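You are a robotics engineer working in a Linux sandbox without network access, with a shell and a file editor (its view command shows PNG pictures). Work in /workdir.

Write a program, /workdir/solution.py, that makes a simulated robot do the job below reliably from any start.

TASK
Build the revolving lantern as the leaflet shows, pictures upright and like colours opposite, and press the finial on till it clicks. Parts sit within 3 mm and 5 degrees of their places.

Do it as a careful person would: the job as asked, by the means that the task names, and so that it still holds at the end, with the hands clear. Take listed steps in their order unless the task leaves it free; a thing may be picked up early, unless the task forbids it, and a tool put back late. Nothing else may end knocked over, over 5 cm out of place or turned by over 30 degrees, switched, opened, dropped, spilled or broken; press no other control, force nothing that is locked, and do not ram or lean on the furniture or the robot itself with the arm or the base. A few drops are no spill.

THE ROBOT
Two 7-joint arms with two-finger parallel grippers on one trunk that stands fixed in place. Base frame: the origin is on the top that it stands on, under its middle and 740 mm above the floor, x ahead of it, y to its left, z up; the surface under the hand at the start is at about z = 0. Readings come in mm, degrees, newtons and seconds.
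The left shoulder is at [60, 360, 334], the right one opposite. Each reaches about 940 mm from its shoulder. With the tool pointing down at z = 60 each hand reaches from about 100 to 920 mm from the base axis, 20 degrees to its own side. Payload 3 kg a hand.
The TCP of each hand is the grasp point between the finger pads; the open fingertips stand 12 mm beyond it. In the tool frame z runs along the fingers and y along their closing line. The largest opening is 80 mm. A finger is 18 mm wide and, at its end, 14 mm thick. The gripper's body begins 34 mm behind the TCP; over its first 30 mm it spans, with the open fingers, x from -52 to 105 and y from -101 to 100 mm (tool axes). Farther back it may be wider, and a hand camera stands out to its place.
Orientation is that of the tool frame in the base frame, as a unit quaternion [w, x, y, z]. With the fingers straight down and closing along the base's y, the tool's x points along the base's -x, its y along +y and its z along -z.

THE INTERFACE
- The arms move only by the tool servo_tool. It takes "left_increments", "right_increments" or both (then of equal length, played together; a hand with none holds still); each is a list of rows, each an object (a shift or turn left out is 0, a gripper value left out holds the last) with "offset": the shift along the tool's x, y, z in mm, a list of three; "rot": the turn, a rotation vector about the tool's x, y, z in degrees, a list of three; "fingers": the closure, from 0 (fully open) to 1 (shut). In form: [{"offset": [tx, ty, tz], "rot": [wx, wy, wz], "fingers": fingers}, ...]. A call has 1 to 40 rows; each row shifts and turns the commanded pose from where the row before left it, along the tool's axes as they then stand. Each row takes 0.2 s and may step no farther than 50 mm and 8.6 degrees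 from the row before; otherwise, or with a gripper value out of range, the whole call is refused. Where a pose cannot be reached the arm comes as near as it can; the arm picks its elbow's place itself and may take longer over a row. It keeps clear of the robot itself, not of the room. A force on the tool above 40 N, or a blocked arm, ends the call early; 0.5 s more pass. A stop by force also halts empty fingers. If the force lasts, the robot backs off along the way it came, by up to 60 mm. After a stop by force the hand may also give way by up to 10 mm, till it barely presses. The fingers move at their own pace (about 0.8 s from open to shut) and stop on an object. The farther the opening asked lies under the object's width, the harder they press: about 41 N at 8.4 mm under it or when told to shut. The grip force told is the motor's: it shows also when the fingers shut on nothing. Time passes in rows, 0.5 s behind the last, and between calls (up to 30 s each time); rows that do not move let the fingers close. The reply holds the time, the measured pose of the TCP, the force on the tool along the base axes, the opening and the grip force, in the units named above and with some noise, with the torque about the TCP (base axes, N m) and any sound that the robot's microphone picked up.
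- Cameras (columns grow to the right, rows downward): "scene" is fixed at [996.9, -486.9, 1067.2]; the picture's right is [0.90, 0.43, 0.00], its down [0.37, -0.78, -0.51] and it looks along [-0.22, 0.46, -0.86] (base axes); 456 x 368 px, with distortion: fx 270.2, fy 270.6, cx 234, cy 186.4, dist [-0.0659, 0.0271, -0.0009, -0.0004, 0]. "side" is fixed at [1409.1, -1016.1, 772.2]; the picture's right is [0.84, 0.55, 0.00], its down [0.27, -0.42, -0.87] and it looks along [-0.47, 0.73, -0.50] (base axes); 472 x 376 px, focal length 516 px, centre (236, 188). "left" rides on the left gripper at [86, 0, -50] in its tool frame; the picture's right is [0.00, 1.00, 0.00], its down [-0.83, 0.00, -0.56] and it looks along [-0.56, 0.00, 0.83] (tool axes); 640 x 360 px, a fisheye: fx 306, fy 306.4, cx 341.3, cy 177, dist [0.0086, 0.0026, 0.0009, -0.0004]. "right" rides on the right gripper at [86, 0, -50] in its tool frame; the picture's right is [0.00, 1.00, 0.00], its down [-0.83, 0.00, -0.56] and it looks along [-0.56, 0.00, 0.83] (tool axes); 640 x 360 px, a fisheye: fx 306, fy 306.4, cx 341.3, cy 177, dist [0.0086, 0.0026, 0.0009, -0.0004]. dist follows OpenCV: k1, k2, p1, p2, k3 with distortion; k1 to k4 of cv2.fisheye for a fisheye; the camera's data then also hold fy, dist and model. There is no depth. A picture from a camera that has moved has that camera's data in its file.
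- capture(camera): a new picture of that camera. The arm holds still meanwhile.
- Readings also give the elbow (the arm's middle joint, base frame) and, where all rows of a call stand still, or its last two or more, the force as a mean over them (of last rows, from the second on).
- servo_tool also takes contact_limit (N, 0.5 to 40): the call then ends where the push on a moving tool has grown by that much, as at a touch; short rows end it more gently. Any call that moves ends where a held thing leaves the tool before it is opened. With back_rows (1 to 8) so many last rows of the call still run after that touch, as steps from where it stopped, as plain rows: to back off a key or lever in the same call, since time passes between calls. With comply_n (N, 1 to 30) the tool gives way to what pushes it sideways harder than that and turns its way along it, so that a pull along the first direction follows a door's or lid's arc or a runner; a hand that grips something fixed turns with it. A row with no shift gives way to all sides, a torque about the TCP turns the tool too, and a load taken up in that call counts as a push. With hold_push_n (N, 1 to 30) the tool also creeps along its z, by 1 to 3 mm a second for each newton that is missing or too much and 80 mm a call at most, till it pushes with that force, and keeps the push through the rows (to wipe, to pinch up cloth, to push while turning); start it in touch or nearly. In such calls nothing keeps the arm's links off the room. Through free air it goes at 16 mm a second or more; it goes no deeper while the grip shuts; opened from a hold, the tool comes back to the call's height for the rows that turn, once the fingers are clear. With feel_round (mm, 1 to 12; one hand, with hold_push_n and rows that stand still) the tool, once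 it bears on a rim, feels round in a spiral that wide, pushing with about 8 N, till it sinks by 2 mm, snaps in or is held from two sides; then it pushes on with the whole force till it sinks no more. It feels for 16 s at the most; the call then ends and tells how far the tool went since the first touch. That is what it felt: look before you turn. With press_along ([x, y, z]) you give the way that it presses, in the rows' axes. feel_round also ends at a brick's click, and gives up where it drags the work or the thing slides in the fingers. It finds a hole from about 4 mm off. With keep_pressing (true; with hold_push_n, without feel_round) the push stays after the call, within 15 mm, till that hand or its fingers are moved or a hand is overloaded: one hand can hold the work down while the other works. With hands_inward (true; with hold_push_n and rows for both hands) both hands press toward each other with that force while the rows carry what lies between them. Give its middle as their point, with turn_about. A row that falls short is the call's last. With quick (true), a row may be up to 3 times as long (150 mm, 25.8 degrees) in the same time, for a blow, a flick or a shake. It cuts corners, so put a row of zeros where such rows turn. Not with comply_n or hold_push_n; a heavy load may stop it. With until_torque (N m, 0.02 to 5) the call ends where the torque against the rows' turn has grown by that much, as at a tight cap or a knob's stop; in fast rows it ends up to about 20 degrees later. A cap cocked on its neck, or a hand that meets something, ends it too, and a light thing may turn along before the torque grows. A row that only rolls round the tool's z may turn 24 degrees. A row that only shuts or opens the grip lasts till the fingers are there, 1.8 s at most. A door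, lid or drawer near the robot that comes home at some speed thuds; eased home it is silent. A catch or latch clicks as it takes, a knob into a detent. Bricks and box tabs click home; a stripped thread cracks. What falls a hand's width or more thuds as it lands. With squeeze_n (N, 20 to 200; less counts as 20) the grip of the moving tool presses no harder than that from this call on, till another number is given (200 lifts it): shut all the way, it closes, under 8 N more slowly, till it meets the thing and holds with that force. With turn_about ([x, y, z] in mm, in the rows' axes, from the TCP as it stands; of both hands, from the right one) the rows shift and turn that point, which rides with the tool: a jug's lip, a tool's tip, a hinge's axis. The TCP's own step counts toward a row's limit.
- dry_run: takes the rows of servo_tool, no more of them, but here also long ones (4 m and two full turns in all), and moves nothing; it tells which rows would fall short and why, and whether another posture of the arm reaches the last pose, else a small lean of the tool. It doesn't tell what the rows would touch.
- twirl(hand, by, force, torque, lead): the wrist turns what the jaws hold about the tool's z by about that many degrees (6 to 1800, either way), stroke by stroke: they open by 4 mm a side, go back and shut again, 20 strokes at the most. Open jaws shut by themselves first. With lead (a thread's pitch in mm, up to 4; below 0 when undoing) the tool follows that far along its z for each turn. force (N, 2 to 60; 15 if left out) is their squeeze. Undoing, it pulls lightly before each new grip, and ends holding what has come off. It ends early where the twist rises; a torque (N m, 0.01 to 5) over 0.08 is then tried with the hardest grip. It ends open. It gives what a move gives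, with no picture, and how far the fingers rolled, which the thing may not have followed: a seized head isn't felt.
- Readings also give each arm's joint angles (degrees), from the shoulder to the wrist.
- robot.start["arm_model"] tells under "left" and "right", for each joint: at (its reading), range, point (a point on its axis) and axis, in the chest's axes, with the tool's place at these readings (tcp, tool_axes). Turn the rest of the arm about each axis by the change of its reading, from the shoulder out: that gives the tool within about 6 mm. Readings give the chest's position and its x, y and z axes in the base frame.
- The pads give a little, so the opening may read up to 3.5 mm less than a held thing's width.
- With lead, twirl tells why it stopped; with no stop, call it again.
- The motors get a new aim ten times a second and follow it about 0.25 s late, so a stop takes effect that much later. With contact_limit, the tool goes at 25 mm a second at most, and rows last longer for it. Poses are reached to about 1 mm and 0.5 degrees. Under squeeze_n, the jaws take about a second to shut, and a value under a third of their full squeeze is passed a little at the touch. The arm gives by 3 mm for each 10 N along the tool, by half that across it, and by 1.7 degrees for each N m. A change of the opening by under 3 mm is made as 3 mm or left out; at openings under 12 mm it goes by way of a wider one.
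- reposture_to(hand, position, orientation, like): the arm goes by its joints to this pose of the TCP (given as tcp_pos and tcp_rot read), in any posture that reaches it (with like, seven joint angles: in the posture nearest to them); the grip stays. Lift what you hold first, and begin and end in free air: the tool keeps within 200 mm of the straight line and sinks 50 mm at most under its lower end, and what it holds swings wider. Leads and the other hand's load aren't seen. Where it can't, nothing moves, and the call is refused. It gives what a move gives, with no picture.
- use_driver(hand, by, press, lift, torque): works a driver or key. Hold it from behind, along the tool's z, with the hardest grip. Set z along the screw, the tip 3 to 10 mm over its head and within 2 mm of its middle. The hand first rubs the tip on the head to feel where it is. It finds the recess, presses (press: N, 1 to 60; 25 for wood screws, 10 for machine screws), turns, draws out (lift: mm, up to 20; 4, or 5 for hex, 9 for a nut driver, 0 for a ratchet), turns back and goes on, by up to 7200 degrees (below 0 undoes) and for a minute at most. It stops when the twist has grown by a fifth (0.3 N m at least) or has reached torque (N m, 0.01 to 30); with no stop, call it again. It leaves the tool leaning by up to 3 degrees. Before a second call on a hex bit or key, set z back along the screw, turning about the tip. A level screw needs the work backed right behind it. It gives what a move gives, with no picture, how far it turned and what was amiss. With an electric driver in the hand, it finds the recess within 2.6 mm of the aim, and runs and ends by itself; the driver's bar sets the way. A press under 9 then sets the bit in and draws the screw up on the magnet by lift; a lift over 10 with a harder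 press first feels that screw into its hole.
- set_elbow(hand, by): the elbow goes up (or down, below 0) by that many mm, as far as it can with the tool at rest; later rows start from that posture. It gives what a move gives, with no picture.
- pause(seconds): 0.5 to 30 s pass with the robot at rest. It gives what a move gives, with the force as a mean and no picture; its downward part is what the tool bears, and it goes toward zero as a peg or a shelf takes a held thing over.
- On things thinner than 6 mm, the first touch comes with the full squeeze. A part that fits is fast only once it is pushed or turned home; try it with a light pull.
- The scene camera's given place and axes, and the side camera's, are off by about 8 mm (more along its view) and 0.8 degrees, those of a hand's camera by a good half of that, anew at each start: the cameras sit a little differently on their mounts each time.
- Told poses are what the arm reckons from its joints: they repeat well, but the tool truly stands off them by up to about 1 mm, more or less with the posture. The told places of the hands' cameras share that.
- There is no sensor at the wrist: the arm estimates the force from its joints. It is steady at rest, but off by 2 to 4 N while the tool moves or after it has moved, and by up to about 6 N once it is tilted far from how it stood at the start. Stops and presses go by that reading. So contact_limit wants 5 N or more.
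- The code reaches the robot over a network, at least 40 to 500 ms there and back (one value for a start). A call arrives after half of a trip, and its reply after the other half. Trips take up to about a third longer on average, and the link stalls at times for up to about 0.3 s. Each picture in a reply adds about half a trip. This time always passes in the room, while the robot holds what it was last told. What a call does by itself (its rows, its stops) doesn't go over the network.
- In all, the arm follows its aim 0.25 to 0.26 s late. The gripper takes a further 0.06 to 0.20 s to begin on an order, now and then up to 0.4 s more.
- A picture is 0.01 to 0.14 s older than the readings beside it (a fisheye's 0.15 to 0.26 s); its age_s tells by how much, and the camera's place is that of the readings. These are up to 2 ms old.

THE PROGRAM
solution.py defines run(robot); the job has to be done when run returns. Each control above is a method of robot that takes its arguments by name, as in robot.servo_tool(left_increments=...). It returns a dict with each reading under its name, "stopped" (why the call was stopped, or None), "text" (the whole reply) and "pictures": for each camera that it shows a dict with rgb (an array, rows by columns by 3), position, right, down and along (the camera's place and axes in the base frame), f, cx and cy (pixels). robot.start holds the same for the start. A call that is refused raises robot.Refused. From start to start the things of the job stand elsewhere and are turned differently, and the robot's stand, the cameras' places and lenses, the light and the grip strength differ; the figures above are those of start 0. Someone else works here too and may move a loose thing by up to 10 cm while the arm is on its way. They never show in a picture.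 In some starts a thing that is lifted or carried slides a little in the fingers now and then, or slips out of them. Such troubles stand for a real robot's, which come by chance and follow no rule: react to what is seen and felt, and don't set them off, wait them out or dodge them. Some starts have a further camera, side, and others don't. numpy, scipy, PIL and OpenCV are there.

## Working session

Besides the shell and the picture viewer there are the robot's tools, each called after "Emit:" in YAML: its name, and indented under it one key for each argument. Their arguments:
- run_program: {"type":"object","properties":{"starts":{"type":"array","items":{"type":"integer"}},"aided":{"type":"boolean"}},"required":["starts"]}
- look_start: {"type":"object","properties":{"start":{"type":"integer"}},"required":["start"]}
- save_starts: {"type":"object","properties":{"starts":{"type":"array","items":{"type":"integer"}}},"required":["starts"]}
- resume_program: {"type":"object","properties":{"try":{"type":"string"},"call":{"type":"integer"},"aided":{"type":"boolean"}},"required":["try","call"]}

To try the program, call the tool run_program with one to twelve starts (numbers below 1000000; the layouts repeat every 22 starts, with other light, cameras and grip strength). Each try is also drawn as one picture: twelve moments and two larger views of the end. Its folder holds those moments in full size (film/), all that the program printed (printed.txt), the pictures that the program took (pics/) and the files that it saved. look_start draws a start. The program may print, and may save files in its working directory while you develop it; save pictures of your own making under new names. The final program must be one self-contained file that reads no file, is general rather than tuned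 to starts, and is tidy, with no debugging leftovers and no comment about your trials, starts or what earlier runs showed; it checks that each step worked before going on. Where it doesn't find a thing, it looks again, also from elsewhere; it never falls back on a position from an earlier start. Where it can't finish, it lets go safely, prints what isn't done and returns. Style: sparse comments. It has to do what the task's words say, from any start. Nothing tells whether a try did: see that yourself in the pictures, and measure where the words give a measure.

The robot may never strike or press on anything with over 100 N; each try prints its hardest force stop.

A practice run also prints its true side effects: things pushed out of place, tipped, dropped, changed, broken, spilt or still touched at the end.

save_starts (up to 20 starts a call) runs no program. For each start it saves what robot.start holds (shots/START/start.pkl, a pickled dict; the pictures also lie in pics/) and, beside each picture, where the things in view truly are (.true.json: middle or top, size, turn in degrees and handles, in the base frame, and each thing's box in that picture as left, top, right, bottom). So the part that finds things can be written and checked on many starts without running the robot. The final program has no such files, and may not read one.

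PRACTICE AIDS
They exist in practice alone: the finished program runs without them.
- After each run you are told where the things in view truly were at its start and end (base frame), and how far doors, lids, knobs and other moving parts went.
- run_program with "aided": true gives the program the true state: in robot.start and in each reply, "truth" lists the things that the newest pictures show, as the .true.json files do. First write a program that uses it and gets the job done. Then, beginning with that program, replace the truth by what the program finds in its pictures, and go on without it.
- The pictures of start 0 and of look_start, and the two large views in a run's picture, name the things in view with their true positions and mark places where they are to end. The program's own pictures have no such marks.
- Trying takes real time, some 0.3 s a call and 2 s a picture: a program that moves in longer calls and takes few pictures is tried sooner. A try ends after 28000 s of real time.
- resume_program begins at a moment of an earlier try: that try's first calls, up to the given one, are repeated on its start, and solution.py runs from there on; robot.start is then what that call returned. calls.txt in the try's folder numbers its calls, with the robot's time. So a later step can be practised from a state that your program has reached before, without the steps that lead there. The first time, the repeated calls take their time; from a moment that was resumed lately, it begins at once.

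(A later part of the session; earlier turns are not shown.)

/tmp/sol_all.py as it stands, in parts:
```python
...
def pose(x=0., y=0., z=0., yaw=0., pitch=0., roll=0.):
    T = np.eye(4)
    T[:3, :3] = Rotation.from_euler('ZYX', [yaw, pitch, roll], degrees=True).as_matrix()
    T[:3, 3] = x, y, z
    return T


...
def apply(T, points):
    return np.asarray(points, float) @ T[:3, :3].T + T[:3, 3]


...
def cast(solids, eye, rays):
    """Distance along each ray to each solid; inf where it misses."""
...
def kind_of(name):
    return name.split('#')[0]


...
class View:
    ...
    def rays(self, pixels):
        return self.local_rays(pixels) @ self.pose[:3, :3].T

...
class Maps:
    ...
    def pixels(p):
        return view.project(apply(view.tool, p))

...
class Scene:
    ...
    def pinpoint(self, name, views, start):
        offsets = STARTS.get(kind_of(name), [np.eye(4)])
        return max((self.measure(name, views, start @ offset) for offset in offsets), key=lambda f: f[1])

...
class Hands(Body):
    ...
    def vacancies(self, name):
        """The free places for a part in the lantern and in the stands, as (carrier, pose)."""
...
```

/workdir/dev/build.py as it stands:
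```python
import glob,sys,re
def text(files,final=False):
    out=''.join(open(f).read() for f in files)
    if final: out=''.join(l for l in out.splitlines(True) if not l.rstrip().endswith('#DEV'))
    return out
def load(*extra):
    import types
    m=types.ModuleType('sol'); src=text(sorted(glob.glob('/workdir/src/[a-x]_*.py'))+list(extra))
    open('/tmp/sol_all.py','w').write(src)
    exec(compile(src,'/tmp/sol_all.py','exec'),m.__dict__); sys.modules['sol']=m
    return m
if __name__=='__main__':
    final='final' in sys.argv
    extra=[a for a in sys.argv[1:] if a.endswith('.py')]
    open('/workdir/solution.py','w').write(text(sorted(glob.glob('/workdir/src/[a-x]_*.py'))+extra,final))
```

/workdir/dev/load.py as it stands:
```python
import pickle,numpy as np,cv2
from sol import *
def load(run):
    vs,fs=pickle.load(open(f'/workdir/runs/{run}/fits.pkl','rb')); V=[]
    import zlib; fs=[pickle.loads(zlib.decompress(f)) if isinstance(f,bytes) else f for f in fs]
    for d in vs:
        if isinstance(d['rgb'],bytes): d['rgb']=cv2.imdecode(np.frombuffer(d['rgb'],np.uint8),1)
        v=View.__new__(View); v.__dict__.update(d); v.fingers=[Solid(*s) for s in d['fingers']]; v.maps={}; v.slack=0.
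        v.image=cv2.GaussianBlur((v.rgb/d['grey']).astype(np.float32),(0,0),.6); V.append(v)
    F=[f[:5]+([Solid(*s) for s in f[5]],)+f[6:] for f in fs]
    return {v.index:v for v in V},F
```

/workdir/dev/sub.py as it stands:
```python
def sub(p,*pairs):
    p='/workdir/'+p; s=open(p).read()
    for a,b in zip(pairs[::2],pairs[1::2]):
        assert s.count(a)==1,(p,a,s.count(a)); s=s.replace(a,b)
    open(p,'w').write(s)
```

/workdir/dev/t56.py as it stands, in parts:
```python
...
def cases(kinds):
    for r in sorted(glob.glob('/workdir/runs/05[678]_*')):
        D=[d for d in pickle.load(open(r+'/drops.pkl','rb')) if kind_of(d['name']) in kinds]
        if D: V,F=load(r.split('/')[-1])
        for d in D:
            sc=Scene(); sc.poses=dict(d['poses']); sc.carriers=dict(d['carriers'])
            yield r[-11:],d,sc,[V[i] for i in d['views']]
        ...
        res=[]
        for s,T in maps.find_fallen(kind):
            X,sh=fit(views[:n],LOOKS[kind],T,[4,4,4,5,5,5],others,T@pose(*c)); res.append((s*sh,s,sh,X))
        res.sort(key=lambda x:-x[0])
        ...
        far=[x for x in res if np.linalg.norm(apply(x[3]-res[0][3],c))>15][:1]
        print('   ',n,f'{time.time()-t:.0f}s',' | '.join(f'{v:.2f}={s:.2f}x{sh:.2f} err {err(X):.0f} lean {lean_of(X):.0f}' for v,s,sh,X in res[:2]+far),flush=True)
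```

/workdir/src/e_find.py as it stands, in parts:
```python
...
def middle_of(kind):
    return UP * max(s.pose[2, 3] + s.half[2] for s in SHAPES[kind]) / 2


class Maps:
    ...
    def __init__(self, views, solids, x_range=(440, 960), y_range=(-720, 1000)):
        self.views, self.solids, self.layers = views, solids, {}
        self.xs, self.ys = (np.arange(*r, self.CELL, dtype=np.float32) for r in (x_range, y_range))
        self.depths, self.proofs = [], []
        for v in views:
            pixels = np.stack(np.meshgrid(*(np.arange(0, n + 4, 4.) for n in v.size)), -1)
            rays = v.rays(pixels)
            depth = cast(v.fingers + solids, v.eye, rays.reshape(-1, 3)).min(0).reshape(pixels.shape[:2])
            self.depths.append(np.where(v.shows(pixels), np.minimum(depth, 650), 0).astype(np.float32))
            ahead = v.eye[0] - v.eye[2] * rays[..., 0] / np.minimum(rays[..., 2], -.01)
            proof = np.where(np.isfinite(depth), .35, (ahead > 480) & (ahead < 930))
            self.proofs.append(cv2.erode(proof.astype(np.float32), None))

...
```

```bash
cd /workdir/dev; sed -i 's/X,sh=fit(views\[:n\],LOOKS\[kind\],T,\[4,4,4,5,5,5\],others,T@pose(\*c)); res.append((s\*sh,s,sh,X))/X,sh=fit(views[:n],LOOKS[kind],T,[4,4,4,5,5,5],others,T@pose(*c)); g=clearances(others+[TABLE],cover(solids_of(kind,X))).min(); res.append((s*sh*(g>-6),s,sh,X,g))/; s/for v,s,sh,X in res/for v,s,sh,X,g in res/; s/lean {lean_of(X):.0f}/lean {lean_of(X):.0f} g{g:.0f}/; s/maps.find_fallen(kind):/maps.find_fallen(kind,16):/' t56.py
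export OMP_NUM_THREADS=1 OPENBLAS_NUM_THREADS=1; python t56.py post,spindle 7 > /tmp/a.txt 2>&1 & sleep 1; python t56.py panel,roof,frame 7 > /tmp/b.txt 2>&1; wait; cat /tmp/a.txt /tmp/b.txt | cut -c1-170
```

```text
057_start12 spindle [762. 119.  92.] [([762.0, 121.0, 59.0], 0)]
    7 9s 0.33=0.35x0.96 err 41 lean 14 g-2 | 0.30=0.36x0.84 err 50 lean 91 g-2 | 0.30=0.36x0.84 err 50 lean 91 g-2
057_start17 spindle [639.  27. 284.] [([646.0, 165.0, 7.0], 92)]
    7 10s 0.41=0.60x0.69 err 1 lean 90 g-2 | 0.34=0.48x0.70 err 2 lean 92 g-3 | 0.22=0.50x0.43 err 42 lean 92 g-1
/057_start2 spindle [523. -17. 393.] [([525.0, 134.0, 41.0], 157)]
    7 8s 0.28=0.29x0.96 err 167 lean 91 g0 | 0.28=0.29x0.97 err 169 lean 92 g-2 | 0.25=0.27x0.95 err 218 lean 69 g-5
057_start20 spindle [679.  96. 203.] [([629.0, 148.0, 7.0], 91)]
    7 10s 0.38=0.56x0.67 err 3 lean 92 g-0 | 0.35=0.52x0.68 err 2 lean 93 g-1 | 0.21=0.46x0.46 err 42 lean 89 g2
/057_start4 spindle [687.  87. 159.] [([694.0, 185.0, 6.0], 95)]
    7 11s 0.47=0.67x0.70 err 1 lean 100 g-3 | 0.44=0.63x0.70 err 2 lean 99 g-2 | 0.25=0.54x0.46 err 41 lean 55 g-2
/057_start6 spindle [653.  66. 247.] [([556.0, 206.0, 7.0], 91)]
    7 11s 0.41=0.52x0.79 err 3 lean 94 g-6 | 0.39=0.52x0.75 err 3 lean 95 g-5 | 0.19=0.44x0.43 err 40 lean 69 g-4
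058_start12 post#1 [731. 187. 163.] [([731.0, 187.0, 84.0], 0)]
    7 9s 0.32=0.36x0.89 err 74 lean 91 g-6 | 0.32=0.38x0.84 err 60 lean 90 g-1 | 0.32=0.38x0.84 err 60 lean 90 g-1
058_start12 post#2 [648.  59. 136.] [([654.0, 185.0, 16.0], 96), ([651.0, 135.0, 22.0], 76)]
    7 10s 0.44=0.62x0.70 err 3 lean 101 g2 | 0.43=0.62x0.71 err 3 lean 101 g3 | 0.31=0.60x0.52 err 25 lean 101 g-6
058_start12 post#3 [711. 151. 157.] [([762.0, 168.0, 73.0], 18), ([644.0, 132.0, 21.0], 77), ([728.0, 141.0, 26.0], 90)]
    7 13s 0.42=0.59x0.72 err 3 lean 81 g6 | 0.40=0.60x0.67 err 2 lean 99 g4 | 0.22=0.59x0.38 err 12 lean 113 g-5
058_start20 post#3 [723. 116. 141.] [([655.0, 174.0, 20.0], 99)]
    7 14s 0.40=0.48x0.82 err 3 lean 80 g3 | 0.39=0.47x0.84 err 3 lean 99 g3
058_start20 post#1 [761. 205. 158.] [([718.0, 160.0, 73.0], 17), ([651.0, 245.0, 11.0], 90)]
    7 11s 0.34=0.43x0.78 err 1 lean 90 g-1 | 0.33=0.44x0.76 err 1 lean 91 g-1 | 0.00=0.47x0.56 err 46 lean 99 g-10
058_start20 post#2 [787. 130.  93.] [([651.0, 245.0, 11.0], 90), ([788.0, 129.0, 66.0], 1), ([787.0, 130.0, 66.0], 0)]
    7 11s 0.35=0.57x0.62 err 4 lean 179 g4 | 0.33=0.54x0.61 err 5 lean 1 g5
/058_start4 post#2 [632. -54.  61.] [([632.0, -52.0, 84.0], 1), ([632.0, -53.0, 84.0], 0)]
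    7 13s 0.36=0.47x0.77 err 1 lean 179 g1 | 0.36=0.46x0.78 err 1 lean 179 g1
/058_start4 post#1 [739. 165.  94.] [([740.0, 164.0, 73.0], 0)]
    7 14s 0.35=0.36x0.97 err 53 lean 90 g-1 | 0.34=0.36x0.93 err 58 lean 94 g-4 | 0.34=0.36x0.93 err 58 lean 94 g-4
/058_start4 post#0 [590. -32. 147.] [([526.0, 14.0, 28.0], 95)]
    7 11s 0.26=0.38x0.70 err 1 lean 95 g1 | 0.25=0.37x0.68 err 4 lean 93 g2 | 0.16=0.34x0.46 err 19 lean 86 g2
/058_start4 post#3 [699.   5. 150.] [([735.0, 128.0, 67.0], 36), ([671.0, -76.0, 8.0], 90)]
    7 12s 0.54=0.70x0.78 err 2 lean 91 g1 | 0.53=0.68x0.77 err 2 lean 89 g2
/058_start6 post#1 [683. 192. 163.] [([679.0, 277.0, 8.0], 90)]
    7 14s 0.50=0.60x0.83 err 1 lean 92 g-1 | 0.49=0.60x0.82 err 1 lean 89 g-1
/058_start6 post#0 [740. 242. 118.] [([640.0, 217.0, 16.0], 95)]
    7 13s 0.41=0.53x0.78 err 1 lean 95 g-0 | 0.36=0.53x0.68 err 28 lean 84 g-3 | 0.36=0.53x0.68 err 28 lean 84 g-3
/056_start1 panel#3 [774. 138. 147.] [([793.0, 97.0, 20.0], 90)]
    7 11s 0.07=0.30x0.25 err 41 lean 99 g-6 | 0.05=0.29x0.18 err 45 lean 95 g-4 | 0.00=0.33x0.21 err 36 lean 82 g-21
/056_start1 panel#2 [790.  90. 164.] [([765.0, 69.0, 65.0], 40)]
    7 9s 0.09=0.31x0.29 err 6 lean 38 g-4 | 0.07=0.31x0.22 err 22 lean 92 g-2 | 0.07=0.31x0.22 err 22 lean 92 g-2
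/056_start1 panel#1 [780.  61. 164.] [([836.0, 131.0, 18.0], 84), ([782.0, 95.0, 29.0], 79), ([799.0, 108.0, 20.0], 92)]
    7 12s 0.08=0.26x0.31 err 15 lean 104 g-5 | 0.03=0.26x0.11 err 39 lean 66 g-5 | 0.03=0.26x0.11 err 39 lean 66 g-5
/056_start1 panel#0 [844. 238. 121.] [([845.0, 335.0, 18.0], 75), ([782.0, 95.0, 29.0], 79), ([799.0, 108.0, 20.0], 92)]
    7 11s 0.37=0.43x0.87 err 1 lean 75 g-3 | 0.36=0.43x0.84 err 1 lean 75 g-3 | 0.00=0.46x0.31 err 17 lean 79 g-13
/056_start1 roof [ 767. -139.  157.] [([808.0, -165.0, 31.0], 0)]
    7 13s 0.00=0.58x0.10 err 52 lean 86 g-28 | 0.00=0.57x0.08 err 29 lean 102 g-29 | 0.00=0.57x0.08 err 29 lean 102 g-29
/056_start1 frame [ 821. -397.   77.] [([827.0, -409.0, 15.0], 6)]
    7 14s 0.46=0.59x0.77 err 3 lean 6 g0 | 0.43=0.56x0.77 err 3 lean 6 g0 | 0.03=0.41x0.09 err 19 lean 170 g-4
056_start11 panel#2 [713. 127. 173.] [([766.0, 121.0, 17.0], 90)]
    7 14s 0.42=0.48x0.88 err 2 lean 90 g-3 | 0.42=0.47x0.88 err 2 lean 90 g-3 | 0.00=0.50x0.13 err 21 lean 87 g-12
056_start11 roof [702.  -6. 170.] [([701.0, -5.0, 162.0], 0)]
    7 14s 0.03=0.29x0.11 err 61 lean 127 g-5 | 0.03=0.29x0.09 err 62 lean 129 g-4 | 0.03=0.29x0.09 err 62 lean 129 g-4
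056_start11 frame [732. -52. 172.] [([764.0, -87.0, 20.0], 8)]
    7 15s 0.38=0.49x0.78 err 1 lean 8 g-1 | 0.37=0.47x0.78 err 1 lean 9 g-1 | 0.03=0.33x0.09 err 56 lean 106 g-3
056_start15 panel#2 [649. -41. 174.] [([658.0, -53.0, 53.0], 16)]
    7 11s 0.17=0.38x0.44 err 7 lean 164 g-6 | 0.16=0.38x0.42 err 7 lean 16 g-5 | 0.11=0.36x0.31 err 12 lean 90 g-1
056_start15 panel#1 [623. -79. 172.] [([657.0, 3.0, 6.0], 90), ([643.0, 3.0, 2.0], 90)]
    7 15s 0.12=0.30x0.40 err 7 lean 90 g-4 | 0.12=0.32x0.36 err 7 lean 91 g-5 | 0.12=0.32x0.36 err 7 lean 91 g-5
056_start15 panel#3 [ 619. -200.  209.] [([510.0, -182.0, 13.0], 92)]
    7 15s 0.00=0.28x0.16 err 33 lean 22 g-28 | 0.00=0.27x0.39 err 33 lean 68 g-28 | 0.00=0.27x0.22 err 49 lean 151 g-24
056_start15 panel#0 [793. 117. 122.] [([864.0, 120.0, 2.0], 90)]
    7 12s 0.55=0.63x0.88 err 2 lean 90 g-4 | 0.55=0.61x0.89 err 2 lean 90 g-4 | 0.00=0.58x0.13 err 16 lean 92 g-9
056_start15 roof [ 797. -169.  135.] [([784.0, -193.0, 31.0], 0)]
    7 12s 0.00=0.57x0.08 err 34 lean 106 g-29 | 0.00=0.56x0.07 err 49 lean 84 g-28 | 0.00=0.56x0.07 err 49 lean 84 g-28
056_start15 frame [ 722. -253.  175.] [([726.0, -257.0, 36.0], 19)]
    7 18s 0.46=0.54x0.84 err 1 lean 19 g1 | 0.44=0.53x0.82 err 1 lean 19 g2 | 0.04=0.41x0.09 err 49 lean 117 g10
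/056_start9 panel#0 [760.  51. 177.] [([764.0, 112.0, 20.0], 90)]
    7 13s 0.13=0.43x0.30 err 45 lean 97 g-0 | 0.11=0.42x0.25 err 43 lean 83 g-4 | 0.00=0.46x0.23 err 38 lean 97 g-19
/056_start9 panel#1 [763. 217. 143.] [([827.0, 217.0, 13.0], 100)]
    7 11s 0.28=0.35x0.78 err 122 lean 91 g-6 | 0.27=0.34x0.79 err 122 lean 91 g-6 | 0.10=0.34x0.30 err 142 lean 91 g-6
/056_start9 frame [719. -44. 172.] [([745.0, -28.0, 80.0], 54)]
    7 16s 0.03=0.19x0.15 err 71 lean 125 g-5 | 0.00=0.26x0.74 err 1 lean 126 g-28 | 0.00=0.26x0.74 err 1 lean 126 g-28
```

```bash
cd /workdir/dev; python - <<'E'
from sub import sub
sub('src/e_find.py','''            depth = cast(v.fingers + solids, v.eye, rays.reshape(-1, 3)).min(0).reshape(pixels.shape[:2])
''','''            hits = cast(v.fingers + solids, v.eye, rays.reshape(-1, 3)).reshape(-1, *pixels.shape[:2])
            depth, wooden = hits.min(0), np.array([s.paint == 'wood' for s in v.fingers + solids])[hits.argmin(0)]
''','''np.where(np.isfinite(depth), .35, (ahead''','''np.where(np.isfinite(depth), .35 * ~wooden, (ahead''')
E
cat > t57.py <<'E'
from t56 import *
class B(Hands):
    def __init__(s,sc): s.scene=sc
for r,d,sc,views in cases(sys.argv[1].split(',')):
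    name=d['name']; sc.poses[name]=pose(*d['last']); kind=kind_of(name); c=middle_of(kind)
    out=[]
    for n in (3,5,7):
        fits=[(*sc.pinpoint(name,views[:n],seat),car) for car,seat in B(sc).vacancies(name)]
        if fits:
            T,sh,car=max(fits,key=lambda f:f[1]); out.append(f"{sh:.2f} {car} err {min(np.linalg.norm(apply(T,c)-t['centre']) for t in d['truth']):.0f}")
    print(r,name,' | '.join(out),flush=True)
E
export OMP_NUM_THREADS=1 OPENBLAS_NUM_THREADS=1; python t56.py post,spindle 7 > /tmp/a.txt 2>&1 & sleep 1; python t57.py post,spindle,panel,roof,frame,light,drum > /tmp/b.txt 2>&1; wait; grep -v "^/\?05" /tmp/a.txt | cut -c1-170; cat /tmp/b.txt
```

```text
    7 8s 0.05=0.23x0.21 err 77 lean 96 g-5 | 0.05=0.23x0.19 err 82 lean 92 g-5 | 0.04=0.23x0.18 err 99 lean 62 g-3
    7 11s 0.42=0.60x0.70 err 1 lean 90 g-2 | 0.37=0.55x0.68 err 1 lean 89 g-2 | 0.22=0.49x0.44 err 42 lean 93 g-2
    7 8s 0.01=0.06x0.22 err 295 lean 67 g-5 | 0.01=0.05x0.24 err 293 lean 99 g-6 | 0.01=0.05x0.19 err 240 lean 83 g-6
    7 8s 0.39=0.57x0.69 err 3 lean 92 g0 | 0.37=0.55x0.68 err 2 lean 92 g-1 | 0.21=0.46x0.46 err 42 lean 90 g1
    7 9s 0.46=0.66x0.71 err 2 lean 100 g-3 | 0.41=0.59x0.70 err 2 lean 99 g-2 | 0.24=0.51x0.47 err 43 lean 79 g3
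    7 9s 0.39=0.51x0.77 err 3 lean 95 g-5 | 0.38=0.52x0.74 err 3 lean 93 g-6 | 0.19=0.47x0.41 err 41 lean 91 g-2
    7 11s 0.02=0.19x0.12 err 169 lean 91 g-4 | 0.02=0.18x0.09 err 171 lean 94 g-2 | 0.01=0.17x0.07 err 164 lean 75 g-5
    7 11s 0.45=0.62x0.73 err 3 lean 102 g2 | 0.44=0.62x0.72 err 3 lean 101 g2 | 0.21=0.61x0.35 err 16 lean 96 g-2
    7 12s 0.42=0.59x0.71 err 3 lean 100 g5 | 0.42=0.58x0.72 err 3 lean 81 g5 | 0.20=0.61x0.32 err 17 lean 98 g-4
    7 8s 0.39=0.46x0.84 err 3 lean 80 g3 | 0.38=0.45x0.83 err 4 lean 80 g3 | 0.00=0.39x0.22 err 24 lean 147 g-26
    7 11s 0.32=0.41x0.78 err 1 lean 90 g-1 | 0.30=0.45x0.67 err 3 lean 93 g-0 | 0.00=0.43x0.49 err 25 lean 95 g-8
    7 11s 0.34=0.56x0.60 err 4 lean 179 g4 | 0.34=0.55x0.61 err 3 lean 179 g3 | 0.00=0.47x0.35 err 21 lean 175 g-21
    7 9s 0.37=0.47x0.78 err 1 lean 1 g1 | 0.36=0.47x0.78 err 1 lean 179 g1
    7 9s 0.02=0.18x0.10 err 156 lean 101 g-4 | 0.01=0.17x0.07 err 144 lean 78 g-0 | 0.01=0.17x0.07 err 144 lean 78 g-0
    7 8s 0.28=0.36x0.76 err 1 lean 95 g2 | 0.26=0.34x0.76 err 1 lean 85 g2 | 0.16=0.34x0.46 err 19 lean 85 g2
    7 9s 0.54=0.70x0.77 err 2 lean 91 g1 | 0.52=0.66x0.79 err 3 lean 91 g3
    7 12s 0.48=0.60x0.80 err 1 lean 92 g-1 | 0.48=0.59x0.80 err 1 lean 92 g-1 | 0.15=0.52x0.29 err 28 lean 83 g-1
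    7 12s 0.41=0.53x0.78 err 1 lean 95 g-0 | 0.39=0.50x0.77 err 1 lean 85 g-0 | 0.34=0.48x0.71 err 19 lean 84 g-3
/056_start1 panel#3 0.15 base err 74 | 0.15 base err 74 | 0.12 base err 80
/056_start1 panel#2 0.11 base err 126 | 0.09 base err 24 | 0.10 base err 26
/056_start1 panel#1 0.14 base err 68 | 0.15 base err 68 | 0.13 base err 69
/056_start1 panel#0 0.15 base err 65 | 0.15 base err 64 | 0.13 base err 64
/056_start1 roof 
/056_start1 frame 0.04 base err 424 | 0.04 base err 425 | 0.03 base err 425
056_start11 panel#2 0.12 base err 177 | 0.11 base err 199 | 0.08 base err 200
056_start11 roof 
056_start11 frame 0.06 base err 157 | 0.05 base err 155 | 0.04 base err 156
056_start15 panel#2 0.16 base err 87 | 0.14 base err 84 | 0.13 base err 84
056_start15 panel#1 0.17 base err 152 | 0.14 base err 212 | 0.11 base err 152
056_start15 panel#3 0.22 base err 177 | 0.18 base err 177 | 0.15 base err 176
056_start15 panel#0 0.18 base err 356 | 0.18 base err 358 | 0.14 base err 358
056_start15 roof 
056_start15 frame 0.08 base err 179 | 0.06 base err 180 | 0.06 base err 180
/056_start9 panel#0 0.15 panel stand err 321 | 0.10 base err 209 | 0.09 base err 105
/056_start9 panel#1 0.15 base err 219 | 0.18 base err 220 | 0.15 base err 220
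/056_start9 frame 0.03 base err 68 | 0.05 base err 71 | 0.05 base err 71
057_start12 spindle 0.00 post stand err 19 | 0.00 post stand err 19 | 0.00 post stand err 19
057_start17 spindle 0.00 post stand err 119 | 0.45 post stand err 119 | 0.69 post stand err 119
/057_start2 spindle 0.04 post stand err 219 | 0.04 post stand err 219 | 0.04 post stand err 219
/057_start2 light 0.04 base err 158 | 0.10 base err 156 | 0.11 base err 161
/057_start2 drum 
057_start20 spindle 0.30 post stand err 92 | 0.40 post stand err 92 | 0.16 post stand err 92
/057_start4 spindle 0.01 post stand err 114 | 0.01 post stand err 114 | 0.12 post stand err 114
/057_start6 spindle 0.00 post stand err 179 | 0.00 post stand err 179 | 0.21 post stand err 179
058_start12 light 0.11 base err 333 | 0.11 base err 334 | 0.10 base err 333
058_start12 post#1 0.30 post stand err 21 | 0.15 post stand err 21 | 0.15 post stand err 21
058_start12 drum 
058_start12 post#2 0.08 post stand err 116 | 0.05 base err 110 | 0.12 post stand err 115
058_start12 post#3 0.07 base err 110 | 0.05 base err 110 | 0.06 base err 111
058_start20 post#3 0.03 post stand err 171 | 0.02 post stand err 171 | 0.01 post stand err 171
058_start20 post#1 0.00 base err 118 | 0.15 post stand err 57 | 0.15 post stand err 57
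058_start20 drum 
058_start20 post#2 0.01 base err 61 | 0.24 post stand err 122 | 0.18 post stand err 122
/058_start4 light 0.18 base err 203 | 0.17 base err 204 | 0.16 base err 204
/058_start4 post#2 0.21 post stand err 277 | 0.19 post stand err 277 | 0.14 post stand err 277
/058_start4 post#1 0.84 post stand err 1 | 0.90 post stand err 1 | 0.88 post stand err 1
/058_start4 drum 
/058_start4 post#0 0.01 base err 59 | 0.03 post stand err 241 | 0.04 post stand err 241
/058_start4 post#3 0.31 post stand err 115 | 0.24 post stand err 115 | 0.28 post stand err 115
/058_start6 light 0.07 base err 162 | 0.06 base err 164 | 0.06 base err 163
/058_start6 post#1 0.35 post stand err 83 | 0.16 post stand err 83 | 0.28 post stand err 83
/058_start6 drum 
/058_start6 post#0 0.29 post stand err 108 | 0.13 post stand err 108 | 0.14 post stand err 108
```

```bash
cd /workdir; wc -l src/*.py; cat src/a_geom.py src/b_arm.py
```

```text
    92 src/a_geom.py
   167 src/b_arm.py
    67 src/c_parts.py
   115 src/d_view.py
   160 src/e_find.py
   148 src/f_fit.py
    82 src/f_mounts.py
    93 src/g_scene.py
   105 src/h_plan.py
   169 src/i_body.py
   348 src/j_build.py
   411 src/k_builder.py
    13 src/l_run.py
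  1970 total
"""Builds the revolving lantern with two arms and their hand cameras (mm, degrees, base frame)."""
import itertools
from collections import namedtuple

import cv2
import numpy as np
from scipy.linalg import block_diag
from scipy.optimize import least_squares
from scipy.spatial.transform import Rotation

HANDS = ('right', 'left')
OTHER = {'right': 'left', 'left': 'right'}
UP = np.array([0., 0., 1.])


class Failed(Exception):
    """A step could not be done."""


class Refusal(Failed):
    """The robot would not make a move."""


class NoWay(Failed):
    """No clear way leads to a pose."""


class Lost(Failed):
    """A thing was searched for in vain."""


class Missing(Failed):
    """A thing is not where it should be."""

    def __init__(self, name, how='is not where it was'):
        super().__init__(f'the {kind_of(name)} {how}')
        self.name = name


# ---------------------------------------------------------------- poses

def pose(x=0., y=0., z=0., yaw=0., pitch=0., roll=0.):
    T = np.eye(4)
    T[:3, :3] = Rotation.from_euler('ZYX', [yaw, pitch, roll], degrees=True).as_matrix()
    T[:3, 3] = x, y, z
    return T


def twist(d):
    T = np.eye(4)
    T[:3, :3] = Rotation.from_rotvec(d[3:], degrees=True).as_matrix()
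    T[:3, 3] = d[:3]
    return T


def moved(T, shift):
    T = np.array(T)
    T[..., :3, 3] += shift
    return T


def apply(T, points):
    return np.asarray(points, float) @ T[:3, :3].T + T[:3, 3]


def inv(T):
    return np.linalg.inv(T)


def unit(v):
    return v / (np.linalg.norm(v, axis=-1, keepdims=True) + 1e-12)


def dot(a, b):
    return (a * b).sum(-1)


def yaw_of(T):
    return np.degrees(np.arctan2(T[1, 0], T[0, 0]))


def lean_of(T):
    return np.degrees(np.arccos(np.clip(T[2, 2], -1, 1)))


def rotvec(R):
    return Rotation.from_matrix(R).as_rotvec(degrees=True)


def tool_pose(point, heading, tilt=0., spin=0.):
    """Fingers leaning by tilt toward heading; with no spin the camera rides on the upper side."""
    return pose(*point, heading, 180 - tilt) @ pose(yaw=180 + spin)


# ---------------------------------------------------------------- arm model

LINKS = ((0, 0, 0), (0, 0, -90), (0, 316, 90), (82.5, 0, 90), (-82.5, 384, -90), (0, 0, 90), (88, 0, 90))
TOOL_LENGTH = 207.
STRAIGHT_ELBOW = np.arctan2(82.5, 316) + np.arctan2(82.5, 384)


class Arm:
    def __init__(self, hand, chest):
        self.hand = hand
        s = self.side = 1 if hand == 'right' else -1
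        self.shoulder = np.array(chest, float) + [60, -360 * s, 0]
        self.signs = np.array([s, 1, s, -1, s, -1, s])
        self.zero = np.array([0, 0, 0, 0, 0, 180, 0])
        self.low = np.radians([-156, -92, -156, -166, -156, 10, -45 * s - 154])
        self.high = np.radians([156, 92, 156, -35, 156, 200, -45 * s + 154])
        # Balls (x, y, z, radius) that cover the links, by the frame that they ride on.
        self.link_balls = {
            2: [(0, 0, -190, 75), (0, 0, -100, 75), (40, 0, -20, 85)],
            3: [(0, 0, 45, 75), (0, 0, -45, 75), (-70, 50, 0, 78)],
            4: [(0, 0, -275, 64), (0, 0, -228, 64), (0, 60 * s, -185, 44), (0, 80 * s, -150, 37),
                (0, 85 * s, -120, 36), (0, 85 * s, -90, 37), (0, 85 * s, -55, 44), (0, 82 * s, 0, 57),
                (0, 38 * s, 0, 57), (0, -6 * s, 0, 57)],
            7: [(0, 0, -228, 54), (0, 0, -190, 54)]}
        body = [(x, y, -46, 15) for x in (-11, 11) for y in np.linspace(-90, 90, 13)]
        body += [(0, y, -70, 27) for y in np.linspace(-79, 79, 9)]
        body += [(0, y, -90, 28) for y in np.linspace(-77, 77, 7)]
        body += [(x, y, -62, 18) for x in (-16, 16) for y in (-30, -10, 10, 30)]
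        body += [(-42, y, z, 14) for y in (-8, 8) for z in (-53, -71)]
        body += [(x, y, z, 15) for x in (85, 100) for y in (-7, 7) for z in (-58, -73)]
        body += [(40, 0, -88, 20), (62, 0, -80, 20), (0, 0, -128, 50), (0, 0, -155, 50),
                 (0, -68 * s, -134, 33), (0, 65 * s, -120, 18), (0, 90 * s, -120, 18)]
        self.body_balls = np.array(body, float)

    def from_readings(self, angles):
        return np.radians(self.zero + self.signs * np.array(angles, float))

    def to_readings(self, q):
        return ((np.degrees(q) - self.zero) * self.signs).tolist()

    def frames(self, q):
        q = np.atleast_2d(q)
        T, out = moved(np.eye(4), self.shoulder), []
        for (a, d, alpha), angle in zip(LINKS, q.T):
            turn = np.tile(np.eye(4), (len(q), 1, 1))
            turn[:, 0, 0] = turn[:, 1, 1] = np.cos(angle)
            turn[:, 1, 0] = np.sin(angle)
            turn[:, 0, 1] = -turn[:, 1, 0]
            turn[:, 2, 3] = d
            T = T @ pose(a, roll=alpha) @ turn
            out.append(T)
        return np.stack(out + [T @ pose(z=TOOL_LENGTH, yaw=180)], 1)

    def allows(self, q):
        return ((q > self.low) & (q < self.high)).all(-1)

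    def may_reach(self, T):
        flange = T[:, :3, 3] - TOOL_LENGTH * T[:, :3, 2] - self.shoulder
        along = dot(flange, T[:, :3, 2])
        return np.hypot(np.sqrt(np.abs(dot(flange, flange) - along**2)) - 88, along) < 718

    def solve(self, T, swivel):
        """Joints for tool poses T with the elbow swung sideways by swivel; nan where out of reach."""
        upper, fore = np.hypot(316, 82.5), np.hypot(384, 82.5)
        axis = T[:, :3, 2]
        flange = T[:, :3, 3] - TOOL_LENGTH * axis - self.shoulder
        forearm = unit(flange) - .5 * UP
        swivel = np.radians(swivel)[:, None]
        for _ in range(12):
            wrist = flange - 88 * unit(forearm - dot(forearm, axis)[:, None] * axis)
            d = np.linalg.norm(wrist, axis=1, keepdims=True)
            u = wrist / d
            across = unit(np.cross(UP, u))
            v = np.cos(swivel) * np.cross(u, across) + np.sin(swivel) * across
            rise = np.arccos(np.clip((upper**2 + d**2 - fore**2) / (2 * upper * d), -1, 1)) + np.arctan2(82.5, 316)
            fall = np.arccos(np.clip((fore**2 + d**2 - upper**2) / (2 * fore * d), -1, 1)) + np.arctan2(82.5, 384)
            forearm = np.cos(fall) * u - np.sin(fall) * v
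        z3, x3 = np.cos(rise) * u + np.sin(rise) * v, np.sin(rise) * u - np.cos(rise) * v
        back = np.where(dot(z3[:, :2], u[:, :2]) < 0, -1, 1)
        q = np.zeros((len(T), 7))
        q[:, 0] = np.arctan2(back * z3[:, 1], back * z3[:, 0])
        q[:, 1] = back * np.arccos(z3[:, 2])
        local = np.einsum('nji,nj->ni', self.frames(q)[:, 2, :3, :3], x3)
        q[:, 2] = np.arctan2(local[:, 1], local[:, 0])
        q[:, 3] = -(rise + fall)[:, 0]
        R = self.frames(q)[:, 3, :3, :3].transpose(0, 2, 1) @ T[:, :3, :3]
        q[:, 4] = np.arctan2(-R[:, 2, 2], R[:, 0, 2])
        q[:, 5] = np.arccos(np.clip(-R[:, 1, 2], -1, 1))
        middle = (self.low[6] + self.high[6]) / 2
        q[:, 6] = (np.arctan2(R[:, 1, 1], -R[:, 1, 0]) - middle + np.pi) % (2 * np.pi) - np.pi + middle
        miss = np.linalg.norm(self.frames(q)[:, 7, :3, 3] - T[:, :3, 3], axis=1)
        q[(miss > .5) | ~self.allows(q)] = np.nan
        return q

    def follow(self, q, T, steps):
        """Joints after a straight servo move from q to the tool poses T; nan where it falls short."""
        lost = np.isnan(q[:, 0])
        q = np.where(lost[:, None], (self.low + self.high) / 2, q)
        for left in list(range(steps, 0, -1)) + [1]:
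            F = self.frames(q)
            axes, tcp = F[:, :7, :3, 2], F[:, 7, :3, 3]
            J = np.concatenate([np.cross(axes, tcp[:, None] - F[:, :7, :3, 3]) / 300, axes], 2)
            turn = np.radians(rotvec(T[:, :3, :3] @ F[:, 7, :3, :3].transpose(0, 2, 1)))
            error = np.hstack([(T[:, :3, 3] - tcp) / 300, turn])[..., None] / left
            q = q + (J @ np.linalg.solve(J.transpose(0, 2, 1) @ J + 1e-5 * np.eye(6), error))[..., 0]
            lost |= ~self.allows(q)
        q[lost | (np.abs(error).max((1, 2)) > .02)] = np.nan
        return q

    def hand_balls(self, gap):
        rows = [(x, 7, z, 6.5) for x in (-3, 3) for z in (5.5, -3)] + [(0, 11, -14, 10), (0, 15, -26, 11)]
        fingers = [(x, s * (gap / 2 + y), z, r) for x, y, z, r in rows for s in (-1, 1)]
        return np.vstack([fingers, self.body_balls])

    def balls(self, q, tool_balls=None):
        F = self.frames(q)
        parts = list(self.link_balls.items()) + ([] if tool_balls is None else [(7, tool_balls)])
        return np.concatenate([placed_balls(F[:, i], np.array(b, float)) for i, b in parts], 1)


def placed_balls(T, balls):
    centres = balls[:, :3] @ T[:, :3, :3].transpose(0, 2, 1) + T[:, None, :3, 3]
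    return np.concatenate([centres, np.broadcast_to(balls[:, 3:], centres.shape[:2] + (1,))], 2)


Solid = namedtuple('Solid', 'form pose half paint')


def clearances(solids, balls, cap=60.):
    """Gap between each ball (x, y, z, radius) and the nearest solid."""
    flat = np.ascontiguousarray(balls.reshape(-1, 4).T, np.float32)
    best = np.full(flat.shape[1], cap, np.float32)
    low, high = (flat[:3] - flat[3]).min(1, initial=1e6) - cap, (flat[:3] + flat[3]).max(1, initial=-1e6) + cap
    for s in solids:
        R, origin = s.pose[:3, :3].astype(np.float32), s.pose[:3, 3:].astype(np.float32)
        extent = np.abs(R) @ s.half
        if (origin[:, 0] + extent < low).any() or (origin[:, 0] - extent > high).any():
            continue
        d = np.abs(R.T @ (flat[:3] - origin)) - s.half[:, None].astype(np.float32)
        near = np.flatnonzero(np.maximum(np.maximum(d[0], d[1]), d[2]) - flat[3] < best)
        r = 0 if s.form == 'box' else s.half[0]
        x, y, z = d[0, near] + r, d[1, near] + r, d[2, near]
        side = np.hypot(np.maximum(x, 0), np.maximum(y, 0)) + np.minimum(np.maximum(x, y), 0) - r
        full = np.hypot(np.maximum(side, 0), np.maximum(z, 0)) + np.minimum(np.maximum(side, z), 0)
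        if s.form == 'ball':
            full = np.sqrt(x * x + y * y + (z + r)**2) - r
        best[near] = np.minimum(best[near], full - flat[3, near])
    return best.reshape(balls.shape[:-1])


def cast(solids, eye, rays):
    """Distance along each ray to each solid; inf where it misses."""
    out = np.full((len(solids), len(rays)), np.inf)
    for row, s in zip(out, solids):
        o, d = (eye - s.pose[:3, 3]) @ s.pose[:3, :3], rays @ s.pose[:3, :3] + 1e-12
        enter, leave = ((-np.sign(d) * s.half - o) / d).max(1), ((np.sign(d) * s.half - o) / d).min(1)
        if s.form != 'box':
            n = 2 if s.form == 'rod' else 3
            a, b = dot(d[:, :n], d[:, :n]), d[:, :n] @ o[:n]
            root = b * b - a * (o[:n] @ o[:n] - s.half[0]**2)
            half = np.sign(root) * np.sqrt(np.abs(root))
            enter, leave = np.maximum(enter, (-b - half) / a), np.minimum(leave, (-b + half) / a)
        hit = (enter < leave) & (enter > 0)
        row[hit] = enter[hit]
    return out
```

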